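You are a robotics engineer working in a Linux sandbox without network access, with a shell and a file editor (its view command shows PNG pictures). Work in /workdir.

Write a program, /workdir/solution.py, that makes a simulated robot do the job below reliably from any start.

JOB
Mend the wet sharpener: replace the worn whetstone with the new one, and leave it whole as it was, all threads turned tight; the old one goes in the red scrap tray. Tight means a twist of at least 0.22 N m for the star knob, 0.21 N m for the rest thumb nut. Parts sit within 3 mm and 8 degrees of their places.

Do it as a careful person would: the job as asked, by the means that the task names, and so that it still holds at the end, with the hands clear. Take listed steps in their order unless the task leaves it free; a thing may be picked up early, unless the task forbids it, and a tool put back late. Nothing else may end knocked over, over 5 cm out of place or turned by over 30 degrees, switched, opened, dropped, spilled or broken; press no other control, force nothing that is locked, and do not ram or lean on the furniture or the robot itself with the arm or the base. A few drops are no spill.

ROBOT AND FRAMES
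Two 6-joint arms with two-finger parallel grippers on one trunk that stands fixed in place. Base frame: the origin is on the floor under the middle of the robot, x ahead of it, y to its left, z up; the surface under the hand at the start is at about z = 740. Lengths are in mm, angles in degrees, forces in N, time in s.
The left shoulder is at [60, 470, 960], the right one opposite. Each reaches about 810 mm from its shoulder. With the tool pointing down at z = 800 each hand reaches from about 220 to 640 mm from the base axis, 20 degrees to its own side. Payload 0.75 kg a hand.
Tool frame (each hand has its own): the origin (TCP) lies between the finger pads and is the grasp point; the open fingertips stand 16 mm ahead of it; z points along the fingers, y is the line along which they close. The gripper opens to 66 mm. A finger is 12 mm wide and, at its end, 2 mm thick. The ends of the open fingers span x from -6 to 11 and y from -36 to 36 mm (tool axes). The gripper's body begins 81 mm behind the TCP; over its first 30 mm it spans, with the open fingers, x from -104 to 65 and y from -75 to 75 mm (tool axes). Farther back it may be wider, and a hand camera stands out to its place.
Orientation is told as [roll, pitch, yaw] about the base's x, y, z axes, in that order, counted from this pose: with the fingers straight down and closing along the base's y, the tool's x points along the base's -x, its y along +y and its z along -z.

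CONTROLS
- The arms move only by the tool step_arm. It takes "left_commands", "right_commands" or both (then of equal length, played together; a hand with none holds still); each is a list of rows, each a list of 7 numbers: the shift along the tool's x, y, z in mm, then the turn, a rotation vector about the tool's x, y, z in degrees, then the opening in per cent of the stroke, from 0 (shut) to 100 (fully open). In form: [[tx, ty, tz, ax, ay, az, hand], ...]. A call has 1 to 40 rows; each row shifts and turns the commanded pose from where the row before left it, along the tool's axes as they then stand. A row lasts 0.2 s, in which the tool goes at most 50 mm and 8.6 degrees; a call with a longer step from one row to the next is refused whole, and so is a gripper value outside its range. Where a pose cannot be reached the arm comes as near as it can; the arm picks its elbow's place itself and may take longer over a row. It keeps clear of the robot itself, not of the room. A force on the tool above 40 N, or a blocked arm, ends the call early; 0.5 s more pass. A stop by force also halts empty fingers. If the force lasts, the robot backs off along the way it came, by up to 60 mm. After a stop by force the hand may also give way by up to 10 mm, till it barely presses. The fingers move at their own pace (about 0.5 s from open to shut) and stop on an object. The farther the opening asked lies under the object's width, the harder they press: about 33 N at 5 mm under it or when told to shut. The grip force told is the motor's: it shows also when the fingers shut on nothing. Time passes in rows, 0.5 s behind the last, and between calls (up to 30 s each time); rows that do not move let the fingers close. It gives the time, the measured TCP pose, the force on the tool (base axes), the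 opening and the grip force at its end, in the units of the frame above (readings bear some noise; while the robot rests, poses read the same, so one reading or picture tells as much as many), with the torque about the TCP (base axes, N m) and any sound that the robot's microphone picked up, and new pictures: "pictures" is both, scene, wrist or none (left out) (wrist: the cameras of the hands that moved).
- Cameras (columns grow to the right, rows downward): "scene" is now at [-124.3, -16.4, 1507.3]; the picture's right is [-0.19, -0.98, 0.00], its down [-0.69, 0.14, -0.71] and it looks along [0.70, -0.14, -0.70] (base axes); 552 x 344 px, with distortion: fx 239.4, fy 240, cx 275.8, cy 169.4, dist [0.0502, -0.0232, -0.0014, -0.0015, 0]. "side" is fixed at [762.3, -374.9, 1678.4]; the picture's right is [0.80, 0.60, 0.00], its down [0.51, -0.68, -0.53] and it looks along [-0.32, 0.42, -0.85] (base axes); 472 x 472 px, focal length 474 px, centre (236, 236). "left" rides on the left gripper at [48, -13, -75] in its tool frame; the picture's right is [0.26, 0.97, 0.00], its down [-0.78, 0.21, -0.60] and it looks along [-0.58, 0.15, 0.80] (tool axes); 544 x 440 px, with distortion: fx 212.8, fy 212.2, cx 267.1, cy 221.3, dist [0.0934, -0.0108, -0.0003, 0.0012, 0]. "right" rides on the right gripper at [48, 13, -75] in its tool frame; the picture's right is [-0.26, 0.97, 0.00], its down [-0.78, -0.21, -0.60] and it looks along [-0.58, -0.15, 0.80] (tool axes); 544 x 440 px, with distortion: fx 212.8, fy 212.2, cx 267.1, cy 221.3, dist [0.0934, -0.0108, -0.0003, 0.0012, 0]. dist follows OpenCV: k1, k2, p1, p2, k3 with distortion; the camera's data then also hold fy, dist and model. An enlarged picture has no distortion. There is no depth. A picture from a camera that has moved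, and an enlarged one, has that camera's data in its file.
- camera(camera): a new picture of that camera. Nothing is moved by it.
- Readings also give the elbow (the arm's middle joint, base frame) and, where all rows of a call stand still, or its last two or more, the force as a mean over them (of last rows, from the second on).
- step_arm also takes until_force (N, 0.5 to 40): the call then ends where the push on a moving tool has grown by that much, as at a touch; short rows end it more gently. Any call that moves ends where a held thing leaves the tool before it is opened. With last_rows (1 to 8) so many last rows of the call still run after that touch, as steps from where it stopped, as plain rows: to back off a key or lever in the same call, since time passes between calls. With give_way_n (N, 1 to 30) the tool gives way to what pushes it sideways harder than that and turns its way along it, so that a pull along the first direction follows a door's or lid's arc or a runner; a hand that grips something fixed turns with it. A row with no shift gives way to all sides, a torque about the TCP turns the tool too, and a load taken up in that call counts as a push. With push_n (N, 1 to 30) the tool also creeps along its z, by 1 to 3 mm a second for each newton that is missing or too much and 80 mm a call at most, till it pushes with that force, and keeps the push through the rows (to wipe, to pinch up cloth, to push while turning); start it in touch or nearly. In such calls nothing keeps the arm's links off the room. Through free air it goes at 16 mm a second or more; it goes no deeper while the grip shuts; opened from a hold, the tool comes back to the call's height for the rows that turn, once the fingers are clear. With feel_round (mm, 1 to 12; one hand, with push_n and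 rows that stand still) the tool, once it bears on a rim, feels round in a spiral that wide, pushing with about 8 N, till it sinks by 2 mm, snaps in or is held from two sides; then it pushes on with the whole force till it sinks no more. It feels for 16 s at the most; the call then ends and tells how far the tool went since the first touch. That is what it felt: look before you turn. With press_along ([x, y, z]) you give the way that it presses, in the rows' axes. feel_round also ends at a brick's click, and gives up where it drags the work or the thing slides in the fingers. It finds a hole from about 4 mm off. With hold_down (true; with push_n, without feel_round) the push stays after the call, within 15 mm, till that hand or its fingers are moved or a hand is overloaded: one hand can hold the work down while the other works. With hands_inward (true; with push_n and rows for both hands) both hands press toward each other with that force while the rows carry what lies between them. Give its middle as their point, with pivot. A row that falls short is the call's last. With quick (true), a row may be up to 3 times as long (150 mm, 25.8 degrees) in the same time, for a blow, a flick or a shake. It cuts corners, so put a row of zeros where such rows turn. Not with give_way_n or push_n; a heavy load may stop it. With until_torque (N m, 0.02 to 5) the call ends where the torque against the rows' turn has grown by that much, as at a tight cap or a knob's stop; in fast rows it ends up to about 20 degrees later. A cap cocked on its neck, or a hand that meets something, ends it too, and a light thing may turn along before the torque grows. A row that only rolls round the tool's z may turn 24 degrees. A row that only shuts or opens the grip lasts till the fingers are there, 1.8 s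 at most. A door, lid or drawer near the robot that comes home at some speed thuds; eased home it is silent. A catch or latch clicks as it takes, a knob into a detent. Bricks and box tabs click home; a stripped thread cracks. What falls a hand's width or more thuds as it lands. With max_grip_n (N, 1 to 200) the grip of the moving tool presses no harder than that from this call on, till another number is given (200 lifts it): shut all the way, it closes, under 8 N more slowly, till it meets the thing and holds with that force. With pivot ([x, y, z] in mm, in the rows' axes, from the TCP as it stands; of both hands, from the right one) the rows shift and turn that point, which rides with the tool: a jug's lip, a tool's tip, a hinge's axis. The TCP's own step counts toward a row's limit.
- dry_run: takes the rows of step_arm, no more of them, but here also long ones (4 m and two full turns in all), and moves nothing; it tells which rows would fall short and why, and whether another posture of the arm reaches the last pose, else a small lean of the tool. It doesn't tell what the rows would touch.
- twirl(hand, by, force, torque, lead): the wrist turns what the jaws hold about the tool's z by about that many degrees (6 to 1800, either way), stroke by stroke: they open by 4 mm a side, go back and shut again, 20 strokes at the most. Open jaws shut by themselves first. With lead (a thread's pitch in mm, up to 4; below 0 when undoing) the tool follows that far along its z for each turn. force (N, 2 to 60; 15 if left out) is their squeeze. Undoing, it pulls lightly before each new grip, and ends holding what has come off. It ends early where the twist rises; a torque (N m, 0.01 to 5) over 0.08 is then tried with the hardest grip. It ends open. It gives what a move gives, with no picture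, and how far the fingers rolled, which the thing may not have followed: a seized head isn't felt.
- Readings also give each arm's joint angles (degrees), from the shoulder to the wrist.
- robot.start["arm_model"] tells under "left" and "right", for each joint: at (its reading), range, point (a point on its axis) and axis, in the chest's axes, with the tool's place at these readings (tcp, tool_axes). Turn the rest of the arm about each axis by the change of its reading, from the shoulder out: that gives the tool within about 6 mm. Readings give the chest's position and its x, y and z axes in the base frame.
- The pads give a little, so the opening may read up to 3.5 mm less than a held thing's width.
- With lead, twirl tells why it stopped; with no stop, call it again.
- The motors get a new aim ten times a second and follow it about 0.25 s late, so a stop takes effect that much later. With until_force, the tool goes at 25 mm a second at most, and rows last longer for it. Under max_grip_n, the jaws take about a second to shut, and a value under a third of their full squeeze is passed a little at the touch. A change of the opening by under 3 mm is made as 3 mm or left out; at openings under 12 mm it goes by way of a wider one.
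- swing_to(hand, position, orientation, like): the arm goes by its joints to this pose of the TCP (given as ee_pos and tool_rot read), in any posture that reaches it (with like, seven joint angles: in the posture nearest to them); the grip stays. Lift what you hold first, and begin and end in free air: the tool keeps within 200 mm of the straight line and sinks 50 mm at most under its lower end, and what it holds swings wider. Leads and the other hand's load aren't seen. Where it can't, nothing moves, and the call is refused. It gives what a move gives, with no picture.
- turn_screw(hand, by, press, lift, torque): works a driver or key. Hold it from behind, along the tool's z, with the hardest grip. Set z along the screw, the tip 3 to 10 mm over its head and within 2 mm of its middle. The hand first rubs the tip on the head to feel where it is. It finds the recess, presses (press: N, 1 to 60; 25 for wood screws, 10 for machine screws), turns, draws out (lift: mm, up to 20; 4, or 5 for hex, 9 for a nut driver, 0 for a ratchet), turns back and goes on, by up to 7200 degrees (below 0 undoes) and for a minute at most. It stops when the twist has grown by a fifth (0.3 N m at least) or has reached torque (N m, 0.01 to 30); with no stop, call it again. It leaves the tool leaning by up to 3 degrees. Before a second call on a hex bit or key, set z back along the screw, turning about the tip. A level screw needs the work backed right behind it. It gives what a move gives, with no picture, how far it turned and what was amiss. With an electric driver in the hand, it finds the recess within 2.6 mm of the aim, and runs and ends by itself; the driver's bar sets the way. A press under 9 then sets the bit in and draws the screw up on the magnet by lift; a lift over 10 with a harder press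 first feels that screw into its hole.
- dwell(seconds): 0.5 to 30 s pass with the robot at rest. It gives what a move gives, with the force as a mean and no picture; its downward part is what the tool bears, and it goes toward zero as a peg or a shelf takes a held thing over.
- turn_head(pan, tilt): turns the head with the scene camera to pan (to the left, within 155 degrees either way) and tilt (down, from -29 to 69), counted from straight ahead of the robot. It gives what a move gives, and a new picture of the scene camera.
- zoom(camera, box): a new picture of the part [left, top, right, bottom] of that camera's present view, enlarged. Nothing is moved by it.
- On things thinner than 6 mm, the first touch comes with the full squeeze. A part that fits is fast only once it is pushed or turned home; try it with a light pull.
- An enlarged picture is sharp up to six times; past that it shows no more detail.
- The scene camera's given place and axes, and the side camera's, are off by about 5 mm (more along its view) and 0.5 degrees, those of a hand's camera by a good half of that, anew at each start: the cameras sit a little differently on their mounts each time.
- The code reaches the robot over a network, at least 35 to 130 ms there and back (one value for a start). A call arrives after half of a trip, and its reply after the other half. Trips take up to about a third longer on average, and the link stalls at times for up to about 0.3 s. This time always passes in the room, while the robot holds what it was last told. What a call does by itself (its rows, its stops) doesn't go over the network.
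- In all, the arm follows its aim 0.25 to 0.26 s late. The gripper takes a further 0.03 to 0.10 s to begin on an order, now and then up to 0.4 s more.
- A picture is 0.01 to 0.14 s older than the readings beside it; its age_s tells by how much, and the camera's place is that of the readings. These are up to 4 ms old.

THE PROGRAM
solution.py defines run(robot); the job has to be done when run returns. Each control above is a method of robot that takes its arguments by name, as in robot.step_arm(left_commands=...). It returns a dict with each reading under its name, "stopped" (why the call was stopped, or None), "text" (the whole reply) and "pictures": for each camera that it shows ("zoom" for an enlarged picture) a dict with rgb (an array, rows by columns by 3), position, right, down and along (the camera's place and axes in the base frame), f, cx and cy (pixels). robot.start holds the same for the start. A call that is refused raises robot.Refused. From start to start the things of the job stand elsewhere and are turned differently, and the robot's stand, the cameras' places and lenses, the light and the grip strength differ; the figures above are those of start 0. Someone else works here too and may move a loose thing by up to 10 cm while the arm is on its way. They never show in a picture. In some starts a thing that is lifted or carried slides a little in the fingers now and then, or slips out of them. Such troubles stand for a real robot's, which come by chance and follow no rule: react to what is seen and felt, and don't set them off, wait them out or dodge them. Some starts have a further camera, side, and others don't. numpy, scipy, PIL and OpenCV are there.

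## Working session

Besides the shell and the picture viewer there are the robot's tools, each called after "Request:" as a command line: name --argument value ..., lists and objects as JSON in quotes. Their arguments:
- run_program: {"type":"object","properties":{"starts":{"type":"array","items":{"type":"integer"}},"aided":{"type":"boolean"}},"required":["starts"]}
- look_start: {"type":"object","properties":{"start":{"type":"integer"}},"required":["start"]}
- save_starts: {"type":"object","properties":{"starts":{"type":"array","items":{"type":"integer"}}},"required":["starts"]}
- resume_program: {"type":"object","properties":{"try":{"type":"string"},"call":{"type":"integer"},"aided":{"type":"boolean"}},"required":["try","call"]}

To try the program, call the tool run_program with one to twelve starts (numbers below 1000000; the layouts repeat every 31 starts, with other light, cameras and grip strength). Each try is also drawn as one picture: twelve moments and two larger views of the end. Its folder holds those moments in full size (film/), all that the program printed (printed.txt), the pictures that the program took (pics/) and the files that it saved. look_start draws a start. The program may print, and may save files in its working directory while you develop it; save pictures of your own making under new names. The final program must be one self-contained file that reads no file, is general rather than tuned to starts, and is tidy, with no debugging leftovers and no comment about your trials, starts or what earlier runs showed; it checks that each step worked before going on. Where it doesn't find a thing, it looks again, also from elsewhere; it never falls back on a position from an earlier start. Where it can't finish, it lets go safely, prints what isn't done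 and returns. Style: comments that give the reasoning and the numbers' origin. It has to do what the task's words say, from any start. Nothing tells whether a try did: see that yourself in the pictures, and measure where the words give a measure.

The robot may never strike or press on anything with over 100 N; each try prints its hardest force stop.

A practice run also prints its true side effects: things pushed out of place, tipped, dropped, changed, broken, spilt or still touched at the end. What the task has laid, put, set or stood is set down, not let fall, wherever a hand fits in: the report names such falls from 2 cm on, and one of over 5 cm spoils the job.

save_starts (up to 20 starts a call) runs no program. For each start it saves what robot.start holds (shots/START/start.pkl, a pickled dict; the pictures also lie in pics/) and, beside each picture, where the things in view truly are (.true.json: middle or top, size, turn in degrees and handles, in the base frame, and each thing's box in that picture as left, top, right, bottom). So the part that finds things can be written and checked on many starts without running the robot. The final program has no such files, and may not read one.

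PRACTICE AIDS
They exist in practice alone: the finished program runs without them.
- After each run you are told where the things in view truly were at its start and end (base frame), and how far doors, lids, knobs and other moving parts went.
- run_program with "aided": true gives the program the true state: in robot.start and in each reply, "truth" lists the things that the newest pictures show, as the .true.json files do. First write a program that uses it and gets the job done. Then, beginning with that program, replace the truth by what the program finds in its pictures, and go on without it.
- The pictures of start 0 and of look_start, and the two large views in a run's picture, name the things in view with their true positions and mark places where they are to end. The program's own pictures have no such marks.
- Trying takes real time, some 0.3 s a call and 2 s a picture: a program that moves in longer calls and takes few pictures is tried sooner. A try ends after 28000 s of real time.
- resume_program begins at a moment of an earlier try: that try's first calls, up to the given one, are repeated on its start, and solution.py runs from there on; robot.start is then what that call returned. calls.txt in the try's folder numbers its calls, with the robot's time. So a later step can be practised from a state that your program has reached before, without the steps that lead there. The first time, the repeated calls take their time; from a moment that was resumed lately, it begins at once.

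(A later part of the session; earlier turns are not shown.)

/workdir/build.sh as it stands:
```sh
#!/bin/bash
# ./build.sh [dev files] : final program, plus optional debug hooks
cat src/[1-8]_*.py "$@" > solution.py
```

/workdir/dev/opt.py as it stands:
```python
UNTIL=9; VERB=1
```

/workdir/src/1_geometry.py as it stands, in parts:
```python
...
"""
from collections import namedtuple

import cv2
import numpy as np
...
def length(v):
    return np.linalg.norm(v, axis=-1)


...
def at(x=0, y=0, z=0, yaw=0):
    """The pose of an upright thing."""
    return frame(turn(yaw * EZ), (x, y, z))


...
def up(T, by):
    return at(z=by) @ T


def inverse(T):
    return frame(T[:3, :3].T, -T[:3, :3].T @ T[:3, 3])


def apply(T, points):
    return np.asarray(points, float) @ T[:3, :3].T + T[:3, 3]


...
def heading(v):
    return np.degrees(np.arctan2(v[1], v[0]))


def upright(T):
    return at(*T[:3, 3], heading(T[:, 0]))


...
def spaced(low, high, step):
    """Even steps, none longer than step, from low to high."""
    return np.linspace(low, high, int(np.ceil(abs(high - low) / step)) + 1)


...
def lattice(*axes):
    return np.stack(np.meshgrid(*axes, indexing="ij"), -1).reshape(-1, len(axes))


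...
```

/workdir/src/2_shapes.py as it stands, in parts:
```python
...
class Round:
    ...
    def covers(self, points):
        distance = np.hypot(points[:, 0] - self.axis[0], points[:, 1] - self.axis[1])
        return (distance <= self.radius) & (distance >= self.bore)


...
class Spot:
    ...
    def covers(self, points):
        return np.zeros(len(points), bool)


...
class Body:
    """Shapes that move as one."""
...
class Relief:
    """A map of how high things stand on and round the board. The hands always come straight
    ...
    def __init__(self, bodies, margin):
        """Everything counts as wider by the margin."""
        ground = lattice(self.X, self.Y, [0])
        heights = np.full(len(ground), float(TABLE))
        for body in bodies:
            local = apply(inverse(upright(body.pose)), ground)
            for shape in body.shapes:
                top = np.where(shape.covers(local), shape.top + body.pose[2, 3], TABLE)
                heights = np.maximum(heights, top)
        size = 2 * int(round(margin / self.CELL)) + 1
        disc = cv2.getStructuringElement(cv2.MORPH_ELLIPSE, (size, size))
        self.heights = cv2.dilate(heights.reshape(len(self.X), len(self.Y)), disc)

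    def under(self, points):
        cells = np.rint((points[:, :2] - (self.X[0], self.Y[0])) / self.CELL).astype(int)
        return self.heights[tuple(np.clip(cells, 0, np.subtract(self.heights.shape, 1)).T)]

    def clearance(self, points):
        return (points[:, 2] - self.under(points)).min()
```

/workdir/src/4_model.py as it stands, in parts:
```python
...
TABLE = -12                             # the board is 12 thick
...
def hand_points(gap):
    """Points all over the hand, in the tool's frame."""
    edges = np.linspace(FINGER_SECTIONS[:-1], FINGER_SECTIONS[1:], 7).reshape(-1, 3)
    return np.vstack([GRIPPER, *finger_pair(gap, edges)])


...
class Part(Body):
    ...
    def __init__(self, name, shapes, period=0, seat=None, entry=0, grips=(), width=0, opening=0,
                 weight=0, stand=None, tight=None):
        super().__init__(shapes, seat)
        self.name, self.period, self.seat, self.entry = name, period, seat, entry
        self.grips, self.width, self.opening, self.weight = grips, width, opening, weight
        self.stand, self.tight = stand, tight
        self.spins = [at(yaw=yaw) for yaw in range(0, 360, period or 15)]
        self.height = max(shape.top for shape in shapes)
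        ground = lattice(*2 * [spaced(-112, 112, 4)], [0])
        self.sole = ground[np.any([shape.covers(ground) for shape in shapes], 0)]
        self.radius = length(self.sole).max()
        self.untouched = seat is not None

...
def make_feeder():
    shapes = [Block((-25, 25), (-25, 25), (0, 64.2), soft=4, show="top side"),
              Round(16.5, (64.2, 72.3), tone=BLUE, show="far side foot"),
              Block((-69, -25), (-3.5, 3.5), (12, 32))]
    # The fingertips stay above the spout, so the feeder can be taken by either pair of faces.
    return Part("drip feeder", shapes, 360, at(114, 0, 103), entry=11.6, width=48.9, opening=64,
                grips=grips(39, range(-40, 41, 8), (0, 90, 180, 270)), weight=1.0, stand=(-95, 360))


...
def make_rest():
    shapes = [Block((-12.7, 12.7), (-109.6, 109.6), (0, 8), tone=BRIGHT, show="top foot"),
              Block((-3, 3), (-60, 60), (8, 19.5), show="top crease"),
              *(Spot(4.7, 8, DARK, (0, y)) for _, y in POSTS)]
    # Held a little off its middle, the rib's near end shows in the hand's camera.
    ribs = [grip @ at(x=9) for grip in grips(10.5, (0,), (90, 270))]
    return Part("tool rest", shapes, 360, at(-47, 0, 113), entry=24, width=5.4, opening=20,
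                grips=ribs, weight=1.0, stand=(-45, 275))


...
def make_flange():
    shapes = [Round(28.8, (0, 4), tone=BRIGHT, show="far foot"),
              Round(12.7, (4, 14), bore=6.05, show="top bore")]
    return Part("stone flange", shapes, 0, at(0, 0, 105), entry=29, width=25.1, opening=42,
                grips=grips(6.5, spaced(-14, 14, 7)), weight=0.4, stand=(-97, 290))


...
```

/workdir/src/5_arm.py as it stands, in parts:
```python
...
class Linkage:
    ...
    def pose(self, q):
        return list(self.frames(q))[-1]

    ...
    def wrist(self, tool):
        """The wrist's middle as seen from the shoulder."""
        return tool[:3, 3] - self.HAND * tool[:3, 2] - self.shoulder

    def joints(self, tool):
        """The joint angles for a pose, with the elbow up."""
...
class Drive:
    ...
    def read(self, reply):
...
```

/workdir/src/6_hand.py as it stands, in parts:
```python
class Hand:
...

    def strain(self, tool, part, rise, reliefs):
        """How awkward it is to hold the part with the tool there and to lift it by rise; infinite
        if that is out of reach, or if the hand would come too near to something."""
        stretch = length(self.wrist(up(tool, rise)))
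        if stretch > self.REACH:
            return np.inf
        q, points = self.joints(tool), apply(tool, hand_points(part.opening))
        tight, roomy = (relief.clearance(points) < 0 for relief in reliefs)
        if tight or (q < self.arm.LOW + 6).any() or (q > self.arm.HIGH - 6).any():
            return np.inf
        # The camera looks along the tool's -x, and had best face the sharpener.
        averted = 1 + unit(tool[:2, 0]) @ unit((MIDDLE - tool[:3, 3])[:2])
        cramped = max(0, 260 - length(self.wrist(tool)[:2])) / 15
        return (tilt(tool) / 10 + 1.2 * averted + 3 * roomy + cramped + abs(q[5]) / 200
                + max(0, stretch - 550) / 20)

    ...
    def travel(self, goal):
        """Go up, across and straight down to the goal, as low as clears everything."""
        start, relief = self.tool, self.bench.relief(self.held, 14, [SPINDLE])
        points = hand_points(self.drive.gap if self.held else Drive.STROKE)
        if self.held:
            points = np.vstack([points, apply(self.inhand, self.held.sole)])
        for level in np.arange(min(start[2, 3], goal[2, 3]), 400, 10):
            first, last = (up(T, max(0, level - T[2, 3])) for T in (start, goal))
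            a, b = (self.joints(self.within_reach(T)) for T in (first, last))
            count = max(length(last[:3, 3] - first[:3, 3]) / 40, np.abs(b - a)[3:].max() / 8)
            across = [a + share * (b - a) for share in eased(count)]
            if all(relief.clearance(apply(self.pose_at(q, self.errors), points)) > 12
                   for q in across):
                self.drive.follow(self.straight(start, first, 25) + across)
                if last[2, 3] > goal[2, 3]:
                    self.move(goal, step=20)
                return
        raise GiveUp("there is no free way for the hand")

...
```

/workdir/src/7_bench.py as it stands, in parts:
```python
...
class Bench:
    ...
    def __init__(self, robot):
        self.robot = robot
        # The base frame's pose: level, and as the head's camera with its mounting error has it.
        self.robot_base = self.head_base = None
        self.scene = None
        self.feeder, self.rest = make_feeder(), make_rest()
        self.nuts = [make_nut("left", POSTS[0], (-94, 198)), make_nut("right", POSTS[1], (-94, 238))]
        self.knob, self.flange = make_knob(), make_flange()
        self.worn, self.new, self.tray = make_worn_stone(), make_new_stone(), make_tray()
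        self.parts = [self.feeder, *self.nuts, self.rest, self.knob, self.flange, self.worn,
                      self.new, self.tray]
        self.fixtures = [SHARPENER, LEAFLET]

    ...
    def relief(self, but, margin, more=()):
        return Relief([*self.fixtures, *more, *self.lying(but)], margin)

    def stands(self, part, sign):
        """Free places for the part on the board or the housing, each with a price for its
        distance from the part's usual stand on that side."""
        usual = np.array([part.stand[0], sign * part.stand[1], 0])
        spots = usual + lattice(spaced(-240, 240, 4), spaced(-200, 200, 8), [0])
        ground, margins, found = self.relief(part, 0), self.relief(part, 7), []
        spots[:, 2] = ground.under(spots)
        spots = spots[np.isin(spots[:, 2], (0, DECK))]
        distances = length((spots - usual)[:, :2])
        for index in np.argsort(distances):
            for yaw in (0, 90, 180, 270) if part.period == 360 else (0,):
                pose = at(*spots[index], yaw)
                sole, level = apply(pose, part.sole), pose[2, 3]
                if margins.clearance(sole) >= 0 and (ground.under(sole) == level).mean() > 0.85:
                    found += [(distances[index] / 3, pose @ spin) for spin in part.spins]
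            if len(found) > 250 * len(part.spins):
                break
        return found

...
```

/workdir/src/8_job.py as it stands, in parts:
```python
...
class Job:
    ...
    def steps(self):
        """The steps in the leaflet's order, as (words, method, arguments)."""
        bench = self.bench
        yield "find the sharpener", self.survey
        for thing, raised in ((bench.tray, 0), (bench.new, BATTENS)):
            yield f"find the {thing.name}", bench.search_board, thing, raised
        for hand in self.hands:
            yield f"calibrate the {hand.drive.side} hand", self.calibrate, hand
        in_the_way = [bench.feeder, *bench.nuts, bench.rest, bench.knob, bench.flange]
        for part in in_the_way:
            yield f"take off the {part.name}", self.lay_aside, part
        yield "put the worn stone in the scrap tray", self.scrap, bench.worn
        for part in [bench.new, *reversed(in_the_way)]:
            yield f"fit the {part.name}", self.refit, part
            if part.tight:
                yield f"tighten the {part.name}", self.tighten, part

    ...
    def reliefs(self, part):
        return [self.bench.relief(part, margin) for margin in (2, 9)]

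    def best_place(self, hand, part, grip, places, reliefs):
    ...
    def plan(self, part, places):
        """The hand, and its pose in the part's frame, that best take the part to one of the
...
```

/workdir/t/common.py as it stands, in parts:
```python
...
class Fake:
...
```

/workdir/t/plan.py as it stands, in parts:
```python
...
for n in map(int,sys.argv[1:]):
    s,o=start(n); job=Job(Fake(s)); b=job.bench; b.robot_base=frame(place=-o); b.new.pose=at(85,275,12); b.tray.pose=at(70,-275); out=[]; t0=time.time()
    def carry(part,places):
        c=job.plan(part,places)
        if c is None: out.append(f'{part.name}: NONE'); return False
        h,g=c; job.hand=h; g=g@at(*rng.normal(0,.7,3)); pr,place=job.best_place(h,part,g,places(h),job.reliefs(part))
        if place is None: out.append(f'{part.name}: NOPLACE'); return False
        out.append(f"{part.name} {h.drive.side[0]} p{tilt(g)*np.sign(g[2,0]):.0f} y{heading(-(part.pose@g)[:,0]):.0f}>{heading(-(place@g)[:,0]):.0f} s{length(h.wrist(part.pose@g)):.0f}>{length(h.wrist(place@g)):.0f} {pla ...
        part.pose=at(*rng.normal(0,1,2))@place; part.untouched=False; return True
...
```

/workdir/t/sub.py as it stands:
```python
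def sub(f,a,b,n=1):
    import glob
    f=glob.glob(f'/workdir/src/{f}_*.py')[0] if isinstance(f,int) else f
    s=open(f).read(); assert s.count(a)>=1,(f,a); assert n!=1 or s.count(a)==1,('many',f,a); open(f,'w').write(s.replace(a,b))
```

```bash
cd /workdir && python - <<'EOF'
exec(open('/workdir/t/sub.py').read())
sub(7,'''        usual = np.array([part.stand[0], sign * part.stand[1], 0])
        spots = usual + lattice(spaced(-240, 240, 4), spaced(-200, 200, 8), [0])
        ground, margins, found = self.relief(part, 0), self.relief(part, 7), []
''','''        usual = np.array([*part.stand, 0]) * (1, sign, 1)
        spots = usual + lattice(spaced(-240, 240, 4), spaced(-200, 200, 8), [0])
        # The stands of the parts that are still to come off are kept free.
        reserved = [Body(other.shapes, at(other.stand[0], sign * other.stand[1]))
                    for other in self.in_the_way if other.untouched and other is not part]
        ground, margins, found = self.relief(part, 0), self.relief(part, 4, reserved), []
''')
sub(7,'''        self.parts = [self.feeder, *self.nuts, self.rest, self.knob, self.flange, self.worn,
                      self.new, self.tray]
''','''        self.in_the_way = [self.feeder, *self.nuts, self.rest, self.knob, self.flange]
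        self.parts = [*self.in_the_way, self.worn, self.new, self.tray]
''')
sub(7,"sole, level = apply(pose, part.sole), pose[2, 3]","outline, level = apply(pose, part.outline), pose[2, 3]")
sub(7,"if margins.clearance(sole) >= 0 and (ground.under(sole) == level).mean() > 0.85:","if margins.clearance(outline) >= 0 and (ground.under(outline) == level).mean() > 0.8:")
sub(7,"(-94, 198)","(-94, 186)");sub(7,"(-94, 238)","(-94, 230)")
sub(8,'''        in_the_way = [bench.feeder, *bench.nuts, bench.rest, bench.knob, bench.flange]
        for part in in_the_way:''','''        for part in bench.in_the_way:''')
sub(8,"reversed(in_the_way)","reversed(bench.in_the_way)")
sub(4,"self.sole = ","self.outline = ");sub(4,"length(self.sole)","length(self.outline)");sub(6,"self.held.sole","self.held.outline")
sub(4,"stand=(-95, 360)","stand=(-92, 360)");sub(4,"stand=(-45, 275)","stand=(-44, 275)");sub(4,"stand=(-97, 290)","stand=(-94, 288)")
EOF
grep -n "sole\|outline" src/[4678]*; (python t/plan.py 5 1 4 2 8 21 > v/p1.txt &  python t/plan.py 0 3 7 9 12 > v/p2.txt; wait); cat v/p1.txt v/p2.txt
```

```text
src/4_model.py:86:        self.outline = ground[np.any([shape.covers(ground) for shape in shapes], 0)]
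src/4_model.py:87:        self.radius = length(self.outline).max()
src/6_hand.py:189:            points = np.vstack([points, apply(self.inhand, self.held.outline)])
src/7_bench.py:43:                outline, level = apply(pose, part.outline), pose[2, 3]
src/7_bench.py:44:                if margins.clearance(outline) >= 0 and (ground.under(outline) == level).mean() > 0.8:
5 [ 465. -150.  752.] 126
   drip feeder r p16 y180>-90 s577>331 [ -92 -360    0] $4.2
   left thumb nut r p0 y-45>150 s566>337 [ -94 -186    0] $1.9
   right thumb nut r p0 y45>60 s448>326 [ -94 -230    0] $0.2
   tool rest r p0 y90>90 s494>360 [ -48 -275    0] $1.8
   star knob r p0 y36>126 s537>565 [100 -80  76] $1.3
   stone flange r p0 y15>75 s531>314 [ -94 -288    0] $0.4
   worn stone r p-24 y30>105 s437>541 [  70 -275    4] $3.0
   new stone: NONE
   new stone l p-24 y-75>-60 s506>463 [-45 200   0] $2.5
   new stone r p-24 y30>30 s584>453 [ 0  0 85] $3.2
   stone flange r p0 y75>15 s312>532 [  0   0 105] $0.2
   star knob r p0 y126>36 s567>536 [  0   0 126] $0.2
   tool rest r p0 y90>90 s360>493 [-47   0 113] $1.3
   right thumb nut r p0 y60>45 s326>448 [-47 -95 128] $0.1
   left thumb nut r p0 y-15>-45 s340>567 [-47  95 128] $1.5
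   drip feeder r p16 y-90>180 s331>577 [114   0 103] $3.9
1 [ 465. -100.  752.] 112
   drip feeder r p24 y180>-90 s583>323 [ -92 -360    0] $5.0
   left thumb nut l p-12 y-60>-60 s570>453 [-94 186   0] $1.3
   right thumb nut r p0 y45>60 s474>342 [ -94 -230    0] $0.2
   tool rest r p0 y90>90 s526>367 [ -48 -275    0] $1.8
   star knob r p-6 y36>54 s546>570 [100 -80  76] $2.7
   stone flange r p0 y15>75 s563>322 [ -94 -288    0] $0.3
   worn stone r p-24 y45>105 s478>541 [  70 -275    4] $3.0
   new stone l p-32 y-75>-30 s535>585 [ 0  0 85] $5.6
   stone flange r p0 y75>15 s322>564 [  0   0 105] $1.3
   star knob r p-6 y54>36 s569>546 [  0   0 126] $0.9
   tool rest r p0 y90>90 s369>528 [-47   0 113] $1.3
   right thumb nut r p0 y60>45 s344>475 [-47 -95 128] $0.0
   left thumb nut l p-12 y-60>-45 s453>569 [-47  95 128] $2.4
   drip feeder r p24 y-90>180 s324>583 [114   0 103] $5.0
4 [ 415. -150.  752.] 96
   drip feeder r p0 y-90>-0 s585>273 [ -92 -360    0] $0.9
   left thumb nut r p0 y-45>-15 s536>295 [ -94 -186    0] $1.0
   right thumb nut r p0 y45>60 s410>279 [ -94 -230    0] $0.2
   tool rest r p0 y90>90 s458>310 [ -48 -275    0] $1.8
   star knob r p0 y36>126 s500>522 [100 -80  76] $0.5
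   stone flange r p0 y15>75 s494>264 [ -94 -288    0] $0.4
   worn stone r p-24 y45>105 s409>492 [  70 -275    4] $3.0
   new stone: NONE
   new stone l p-24 y-75>-60 s465>435 [-45 200   0] $2.4
   new stone r p-24 y30>45 s559>403 [ 0  0 85] $3.2
   stone flange r p0 y75>15 s266>495 [  0   0 105] $0.2
   star knob r p0 y126>36 s525>499 [  0   0 126] $0.3
   tool rest r p0 y90>90 s311>459 [-47   0 113] $1.3
   right thumb nut r p0 y60>45 s276>409 [-47 -95 128] $0.1
   left thumb nut r p0 y-15>-45 s296>537 [-47  95 128] $0.5
   drip feeder r p0 y-0>-90 s271>587 [114   0 103] $3.9
2 [415.   0. 752.] 78
   drip feeder l p-40 y-90>-90 s584>263 [-92 360   0] $4.8
   left thumb nut l p0 y-45>15 s506>386 [-94 186   0] $1.1
   right thumb nut r p0 y45>60 s507>357 [ -94 -230    0] $0.1
   tool rest l p0 y-90>-90 s571>363 [-44 275   0] $0.3
   star knob l p-12 y-36>-90 s565>578 [100  80  76] $3.2
   stone flange l p-7 y-30>-75 s579>300 [-94 288   0] $1.0
   worn stone r p-24 y45>105 s508>506 [  70 -275    4] $2.9
   new stone l p-24 y-105>-45 s520>507 [ 0  0 85] $2.8
   stone flange l p-7 y-75>-30 s301>580 [  0   0 105] $2.9
   star knob l p-12 y-90>-36 s577>565 [  0   0 126] $2.4
   tool rest l p0 y-90>-90 s361>570 [-47   0 113] $2.6
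   right thumb nut r p0 y60>45 s357>507 [-47 -95 128] $0.0
   left thumb nut l p0 y30>-45 s387>507 [-47  95 128] $0.0
   drip feeder l p-40 y-90>-90 s264>585 [114   0 103] $7.3
8 [465. -50. 752.] 85
   drip feeder r p40 y180>-90 s577>322 [ -92 -360    0] $6.5
   left thumb nut l p-12 y-45>-45 s531>414 [-94 186   0] $1.2
   right thumb nut r p0 y45>60 s505>365 [ -94 -230    0] $0.1
   tool rest r p0 y90>90 s562>383 [ -48 -275    0] $1.7
   star knob r p-12 y36>54 s559>576 [100 -80  76] $3.6
   stone flange r p-7 y30>75 s573>324 [ -94 -288    0] $1.0
   worn stone r p-24 y45>105 s507>546 [  70 -275    4] $2.9
   new stone l p-24 y-75>-30 s534>571 [ 0  0 85] $4.0
   stone flange r p-7 y75>30 s324>572 [  0   0 105] $2.5
   star knob r p-12 y54>36 s576>559 [  0   0 126] $2.1
   tool rest r p0 y90>90 s383>562 [-47   0 113] $2.3
   right thumb nut r p0 y45>45 s365>507 [-47 -95 128] $0.0
   left thumb nut l p-12 y-45>-45 s414>533 [-47  95 128] $1.2
   drip feeder r p40 y-90>180 s323>576 [114   0 103] $6.1
21 [ 415. -100.  752.] 24
   drip feeder r p-16 y90>90 s581>268 [ -92 -360    0] $2.3
   left thumb nut r p0 y-45>-15 s575>321 [ -94 -186    0] $1.1
   right thumb nut r p0 y45>60 s438>298 [ -94 -230    0] $0.2
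   tool rest r p0 y90>90 s494>319 [ -48 -275    0] $1.7
   star knob r p0 y36>126 s534>548 [100 -80  76] $0.5
   stone flange r p0 y15>75 s528>276 [ -94 -288    0] $0.3
   worn stone r p-24 y45>105 s438>491 [  70 -275    4] $3.0
   new stone l p-24 y-90>-30 s530>582 [ 0  0 85] $4.6
   stone flange r p0 y75>15 s274>529 [  0   0 105] $0.2
   star knob r p0 y126>36 s547>533 [  0   0 126] $0.3
   tool rest r p0 y90>90 s320>493 [-47   0 113] $1.3
   right thumb nut r p0 y60>45 s299>438 [-47 -95 128] $0.0
   left thumb nut r p0 y-30>-45 s322>575 [-47  95 128] $2.0
   drip feeder r p-16 y90>90 s271>583 [114   0 103] $4.9
0 [415.  50. 752.] 111
   drip feeder l p24 y180>90 s582>266 [-92 360   0] $5.0
   left thumb nut l p0 y-45>15 s471>351 [-94 186   0] $1.1
   right thumb nut r p0 y60>60 s546>393 [ -94 -230    0] $0.1
   tool rest l p0 y-90>-90 s532>340 [-44 275   0] $0.4
   star knob l p-6 y-36>-90 s548>564 [100  80  76] $1.9
   stone flange l p0 y-15>-75 s565>294 [-94 288   0] $0.3
   worn stone r p-24 y45>105 s547>521 [  70 -275    4] $2.9
   new stone l p-24 y-105>-45 s510>471 [ 0  0 85] $2.7
   stone flange l p0 y-75>-15 s295>564 [  0   0 105] $1.3
   star knob l p-6 y-90>-36 s564>548 [  0   0 126] $1.0
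   tool rest l p0 y-90>-90 s340>531 [-47   0 113] $1.3
   right thumb nut r p0 y60>60 s391>545 [-47 -95 128] $0.0
   left thumb nut l p0 y-165>-45 s349>471 [-47  95 128] $0.0
   drip feeder l p24 y90>180 s265>583 [114   0 103] $4.9
3 [415. 100. 752.] 114
   drip feeder l p-16 y-90>-90 s582>270 [-92 360   0] $2.3
   left thumb nut l p0 y-45>15 s439>322 [-94 186   0] $1.1
   right thumb nut l p0 y45>-60 s576>298 [-94 230   0] $0.2
   tool rest l p0 y-90>-90 s494>324 [-44 275   0] $0.4
   star knob l p0 y-0>-126 s533>548 [100  80  76] $0.5
   stone flange l p0 y-15>-75 s528>275 [-94 288   0] $0.3
   worn stone r p-24 y30>90 s582>514 [  70 -275    4] $2.9
   new stone l p-24 y-105>-45 s505>440 [ 0  0 85] $2.8
   stone flange l p0 y-75>-15 s275>529 [  0   0 105] $0.2
   star knob l p0 y-126>-0 s547>533 [  0   0 126] $0.2
   tool rest l p0 y-90>-90 s323>494 [-47   0 113] $1.3
   right thumb nut l p0 y-60>45 s298>576 [-47 -95 128] $2.0
   left thumb nut l p0 y15>-45 s320>439 [-47  95 128] $0.0
   drip feeder l p-16 y-90>-90 s271>582 [114   0 103] $4.9
7 [365.  50. 752.] 92
   drip feeder l p16 y90>-0 s570>282 [-92 360   0] $2.5
   left thumb nut l p0 y-45>30 s440>317 [-94 186   0] $1.5
   right thumb nut r p0 y60>60 s519>361 [ -94 -230    0] $0.0
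   tool rest l p0 y-90>-90 s505>296 [-44 275   0] $0.3
   star knob l p0 y-0>-126 s539>536 [100  80  76] $0.4
   stone flange l p0 y-15>-75 s534>251 [-94 288   0] $0.9
   worn stone r p-24 y60>105 s528>474 [  70 -275    4] $2.9
   new stone l p-24 y-105>-45 s460>439 [ 0  0 85] $2.8
   stone flange l p0 y-75>-15 s251>534 [  0   0 105] $0.3
   star knob l p0 y-126>-0 s535>538 [  0   0 126] $0.3
   tool rest l p0 y-90>-90 s296>505 [-47   0 113] $1.3
   right thumb nut r p0 y60>60 s360>518 [-47 -95 128] $0.0
   left thumb nut l p0 y15>-45 s315>441 [-47  95 128] $0.0
   drip feeder l p16 y-0>90 s283>570 [114   0 103] $4.7
9 [ 365. -100.  752.] 90
   drip feeder r p16 y-90>-0 s541>276 [ -92 -360    0] $2.4
   left thumb nut r p0 y-45>-15 s550>281 [ -94 -186    0] $1.1
   right thumb nut r p0 y45>60 s405>256 [ -94 -230    0] $0.4
   tool rest r p0 y90>90 s463>271 [ -48 -275    0] $1.7
   star knob r p0 y36>126 s501>507 [100 -80  76] $0.5
   stone flange r p7 y15>60 s516>250 [ -94 -288    0] $1.5
   worn stone r p-24 y45>105 s402>441 [  70 -275    4] $3.0
   new stone: NOPLACE
   new stone l p-24 y-75>-60 s395>367 [-45 200   0] $2.4
   new stone l p-24 y-60>-45 s376>560 [ 0  0 85] $3.5
   stone flange r p7 y60>0 s245>513 [  0   0 105] $0.9
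   star knob r p0 y126>36 s507>501 [  0   0 126] $0.3
   tool rest r p0 y90>90 s272>465 [-47   0 113] $1.3
   right thumb nut r p0 y60>45 s257>405 [-47 -95 128] $0.0
   left thumb nut r p6 y-30>-45 s291>544 [-47  95 128] $1.1
   drip feeder r p16 y-0>-90 s277>538 [114   0 103] $3.5
12 [365. -50. 752.] 89
   drip feeder r p16 y-90>-0 s570>283 [ -92 -360    0] $2.5
   left thumb nut l p0 y-60>-150 s518>395 [-94 186   0] $1.7
   right thumb nut r p0 y45>60 s441>287 [ -94 -230    0] $0.1
   tool rest r p0 y90>90 s506>293 [ -48 -275    0] $1.7
   star knob r p0 y36>126 s539>536 [100 -80  76] $0.4
   stone flange r p0 y15>75 s535>251 [ -94 -288    0] $0.9
   worn stone r p-24 y45>105 s439>446 [  70 -275    4] $3.0
   new stone l p-24 y-105>-60 s489>528 [ 0  0 85] $2.8
   stone flange r p0 y75>15 s250>534 [  0   0 105] $0.2
   star knob r p0 y126>36 s537>540 [  0   0 126] $0.4
   tool rest r p0 y90>90 s293>504 [-47   0 113] $1.2
   right thumb nut r p0 y60>45 s287>440 [-47 -95 128] $0.0
   left thumb nut l p0 y15>-60 s395>518 [-47  95 128] $0.0
   drip feeder r p16 y-0>-90 s282>570 [114   0 103] $4.8
```

```bash
cd /workdir && python -m cProfile -s tottime t/plan.py 2 | sed -n 16,45p | cut -c1-150
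```

```text
         2267171 function calls (2252036 primitive calls) in 25.754 seconds

   Ordered by: internal time

   ncalls  tottime  percall  cumtime  percall filename:lineno(function)
    72031    8.479    0.000    8.479    0.000 {method 'reduce' of 'numpy.ufunc' objects}
     1256    6.628    0.005   15.030    0.012 <string>:312(covers)
     1346    3.027    0.002    3.027    0.002 <string>:229(covers)
    35868    2.537    0.000    2.544    0.000 <string>:82(apply)
       92    1.288    0.014   22.238    0.242 <string>:353(__init__)
    43739    0.473    0.000    0.845    0.000 <string>:366(under)
    54877    0.310    0.000    0.310    0.000 {Rodrigues}
    49301    0.200    0.000    0.253    0.000 _methods.py:98(_clip)
       18    0.170    0.009   10.184    0.566 <string>:1183(stands)
      125    0.166    0.001    0.166    0.001 shape_base.py:380(stack)
    60481    0.144    0.000    0.202    0.000 _twodim_base_impl.py:176(eye)
       92    0.116    0.001    0.116    0.001 {dilate}
    60476    0.108    0.000    0.310    0.000 <string>:58(frame)
    67/64    0.099    0.001    0.104    0.002 {built-in method _imp.create_dynamic}
        2    0.081    0.040    0.081    0.040 {cvtColor}
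    38919    0.079    0.000    0.596    0.000 <string>:64(at)
    54877    0.074    0.000    0.396    0.000 <string>:47(turn)
       92    0.066    0.001   22.304    0.242 <string>:1180(relief)
     2781    0.066    0.000    0.194    0.000 <string>:785(joints)
    19689    0.065    0.000    0.108    0.000 _linalg.py:2623(norm)
    37670    0.057    0.000    0.879    0.000 <string>:370(clearance)
    11150    0.057    0.000    0.092    0.000 <string>:78(inverse)
      459    0.056    0.000    0.056    0.000 {method 'copy' of 'numpy.ndarray' objects}
    61576    0.055    0.000    0.055    0.000 {built-in method numpy.zeros}
    49301    0.055    0.000    0.367    0.000 fromnumeric.py:2241(clip)
```

```bash
cd /workdir && python - <<'EOF'
exec(open('/workdir/t/sub.py').read())
sub(1,"from collections import namedtuple\n","from collections import namedtuple\nfrom functools import lru_cache\n")
sub(2,'''        ground = lattice(self.X, self.Y, [0])
        heights = np.full(len(ground), float(TABLE))
        for body in bodies:
            local = apply(inverse(upright(body.pose)), ground)
            for shape in body.shapes:
                top = np.where(shape.covers(local), shape.top + body.pose[2, 3], TABLE)
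                heights = np.maximum(heights, top)
        size = 2 * int(round(margin / self.CELL)) + 1
        disc = cv2.getStructuringElement(cv2.MORPH_ELLIPSE, (size, size))
        self.heights = cv2.dilate(heights.reshape(len(self.X), len(self.Y)), disc)
''','''        maps = [self.chart(tuple(b.shapes), *b.pose[:3, 3], heading(b.pose[:, 0])) for b in bodies]
        size = 2 * int(round(margin / self.CELL)) + 1
        disc = cv2.getStructuringElement(cv2.MORPH_ELLIPSE, (size, size))
        self.heights = cv2.dilate(np.max(maps, 0), disc)

    @staticmethod
    @lru_cache(32)
    def chart(shapes, x, y, z, yaw):
        local = apply(inverse(at(x, y, 0, yaw)), lattice(Relief.X, Relief.Y, [0]))
        tops = [np.where(shape.covers(local), shape.top + z, TABLE) for shape in shapes]
        return np.float32(np.max(tops, 0)).reshape(len(Relief.X), len(Relief.Y))
''')
sub(6,'''    def strain(self, tool, part, rise, reliefs):
        """How awkward it is to hold the part with the tool there and to lift it by rise; infinite
        if that is out of reach, or if the hand would come too near to something."""
        stretch = length(self.wrist(up(tool, rise)))
        if stretch > self.REACH:
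            return np.inf
        q, points = self.joints(tool), apply(tool, hand_points(part.opening))
        tight, roomy = (relief.clearance(points) < 0 for relief in reliefs)
        if tight or (q < self.arm.LOW + 6).any() or (q > self.arm.HIGH - 6).any():
            return np.inf
''','''    def strain(self, tool, part, rise, reliefs):
        """How awkward it is to hold the part with the tool there and to lift it by rise; infinite
        if that is out of reach, or if the hand would come too near to something."""
        slack = 3 if self.held else 0       # a grip never comes out quite as it was planned
        stretch = length(self.wrist(up(tool, rise)))
        if stretch > self.REACH + slack:
            return np.inf
        q, points = self.joints(tool), apply(up(tool, slack), hand_points(part.opening))
        tight, roomy = (relief.clearance(points) < 0 for relief in reliefs)
        if tight or np.minimum(q - self.arm.LOW, self.arm.HIGH - q).min() < 8 - slack:
            return np.inf
''')
sub(8,"return [self.bench.relief(part, margin) for margin in (2, 9)]","return [self.bench.relief(part, margin) for margin in (0 if self.hand.held else 2, 9)]")
sub('/workdir/t/plan.py',"job=Job(Fake(s));","job=Job(Fake(s)); job.hand=job.hands[1];")
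sub('/workdir/t/plan.py',"pr,place=job.best_place(h,part,g,places(h),job.reliefs(part))","h.held=part; pr,place=job.best_place(h,part,g,places(h),job.reliefs(part)); h.held=None")
EOF
python t/plan.py 9 5 | grep -v nut; echo "UNTIL=None; VERB=0" > dev/opt.py; ./build.sh dev/hooks.py dev/opt.py
```

```text
9 [ 365. -100.  752.] 3
   drip feeder r p16 y-90>-0 s540>276 [ -92 -360    0] $2.4
   tool rest r p0 y90>90 s465>273 [ -48 -275    0] $1.7
   star knob r p0 y36>126 s502>505 [100 -80  76] $0.5
   stone flange r p7 y15>60 s516>249 [ -94 -288    0] $1.6
   worn stone r p-24 y45>105 s403>441 [  70 -275    4] $3.0
   new stone l p-24 y-105>-45 s508>560 [ 0  0 85] $3.4
   stone flange r p7 y60>15 s248>517 [  0   0 105] $0.9
   star knob r p0 y126>36 s506>501 [  0   0 126] $0.4
   tool rest r p0 y90>90 s274>465 [-47   0 113] $1.3
   drip feeder r p16 y-0>-90 s276>541 [114   0 103] $3.5
5 [ 465. -150.  752.] 4
   drip feeder r p16 y180>-90 s577>331 [ -92 -360    0] $4.2
   tool rest r p0 y90>90 s493>359 [ -48 -275    0] $1.8
   star knob r p0 y36>126 s537>565 [100 -80  76] $1.3
   stone flange r p0 y15>75 s531>313 [ -94 -288    0] $0.4
   worn stone r p-24 y30>105 s436>540 [  70 -275    4] $3.0
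   new stone: NONE
   new stone l p-24 y-75>-60 s507>464 [-45 200   0] $2.5
   new stone r p-32 y30>45 s559>409 [ 0  0 85] $4.0
   stone flange r p0 y75>15 s311>532 [  0   0 105] $0.2
   star knob r p0 y126>36 s565>536 [  0   0 126] $0.3
   tool rest r p0 y90>90 s360>494 [-47   0 113] $1.3
   drip feeder r p16 y-90>180 s330>577 [114   0 103] $3.9
```

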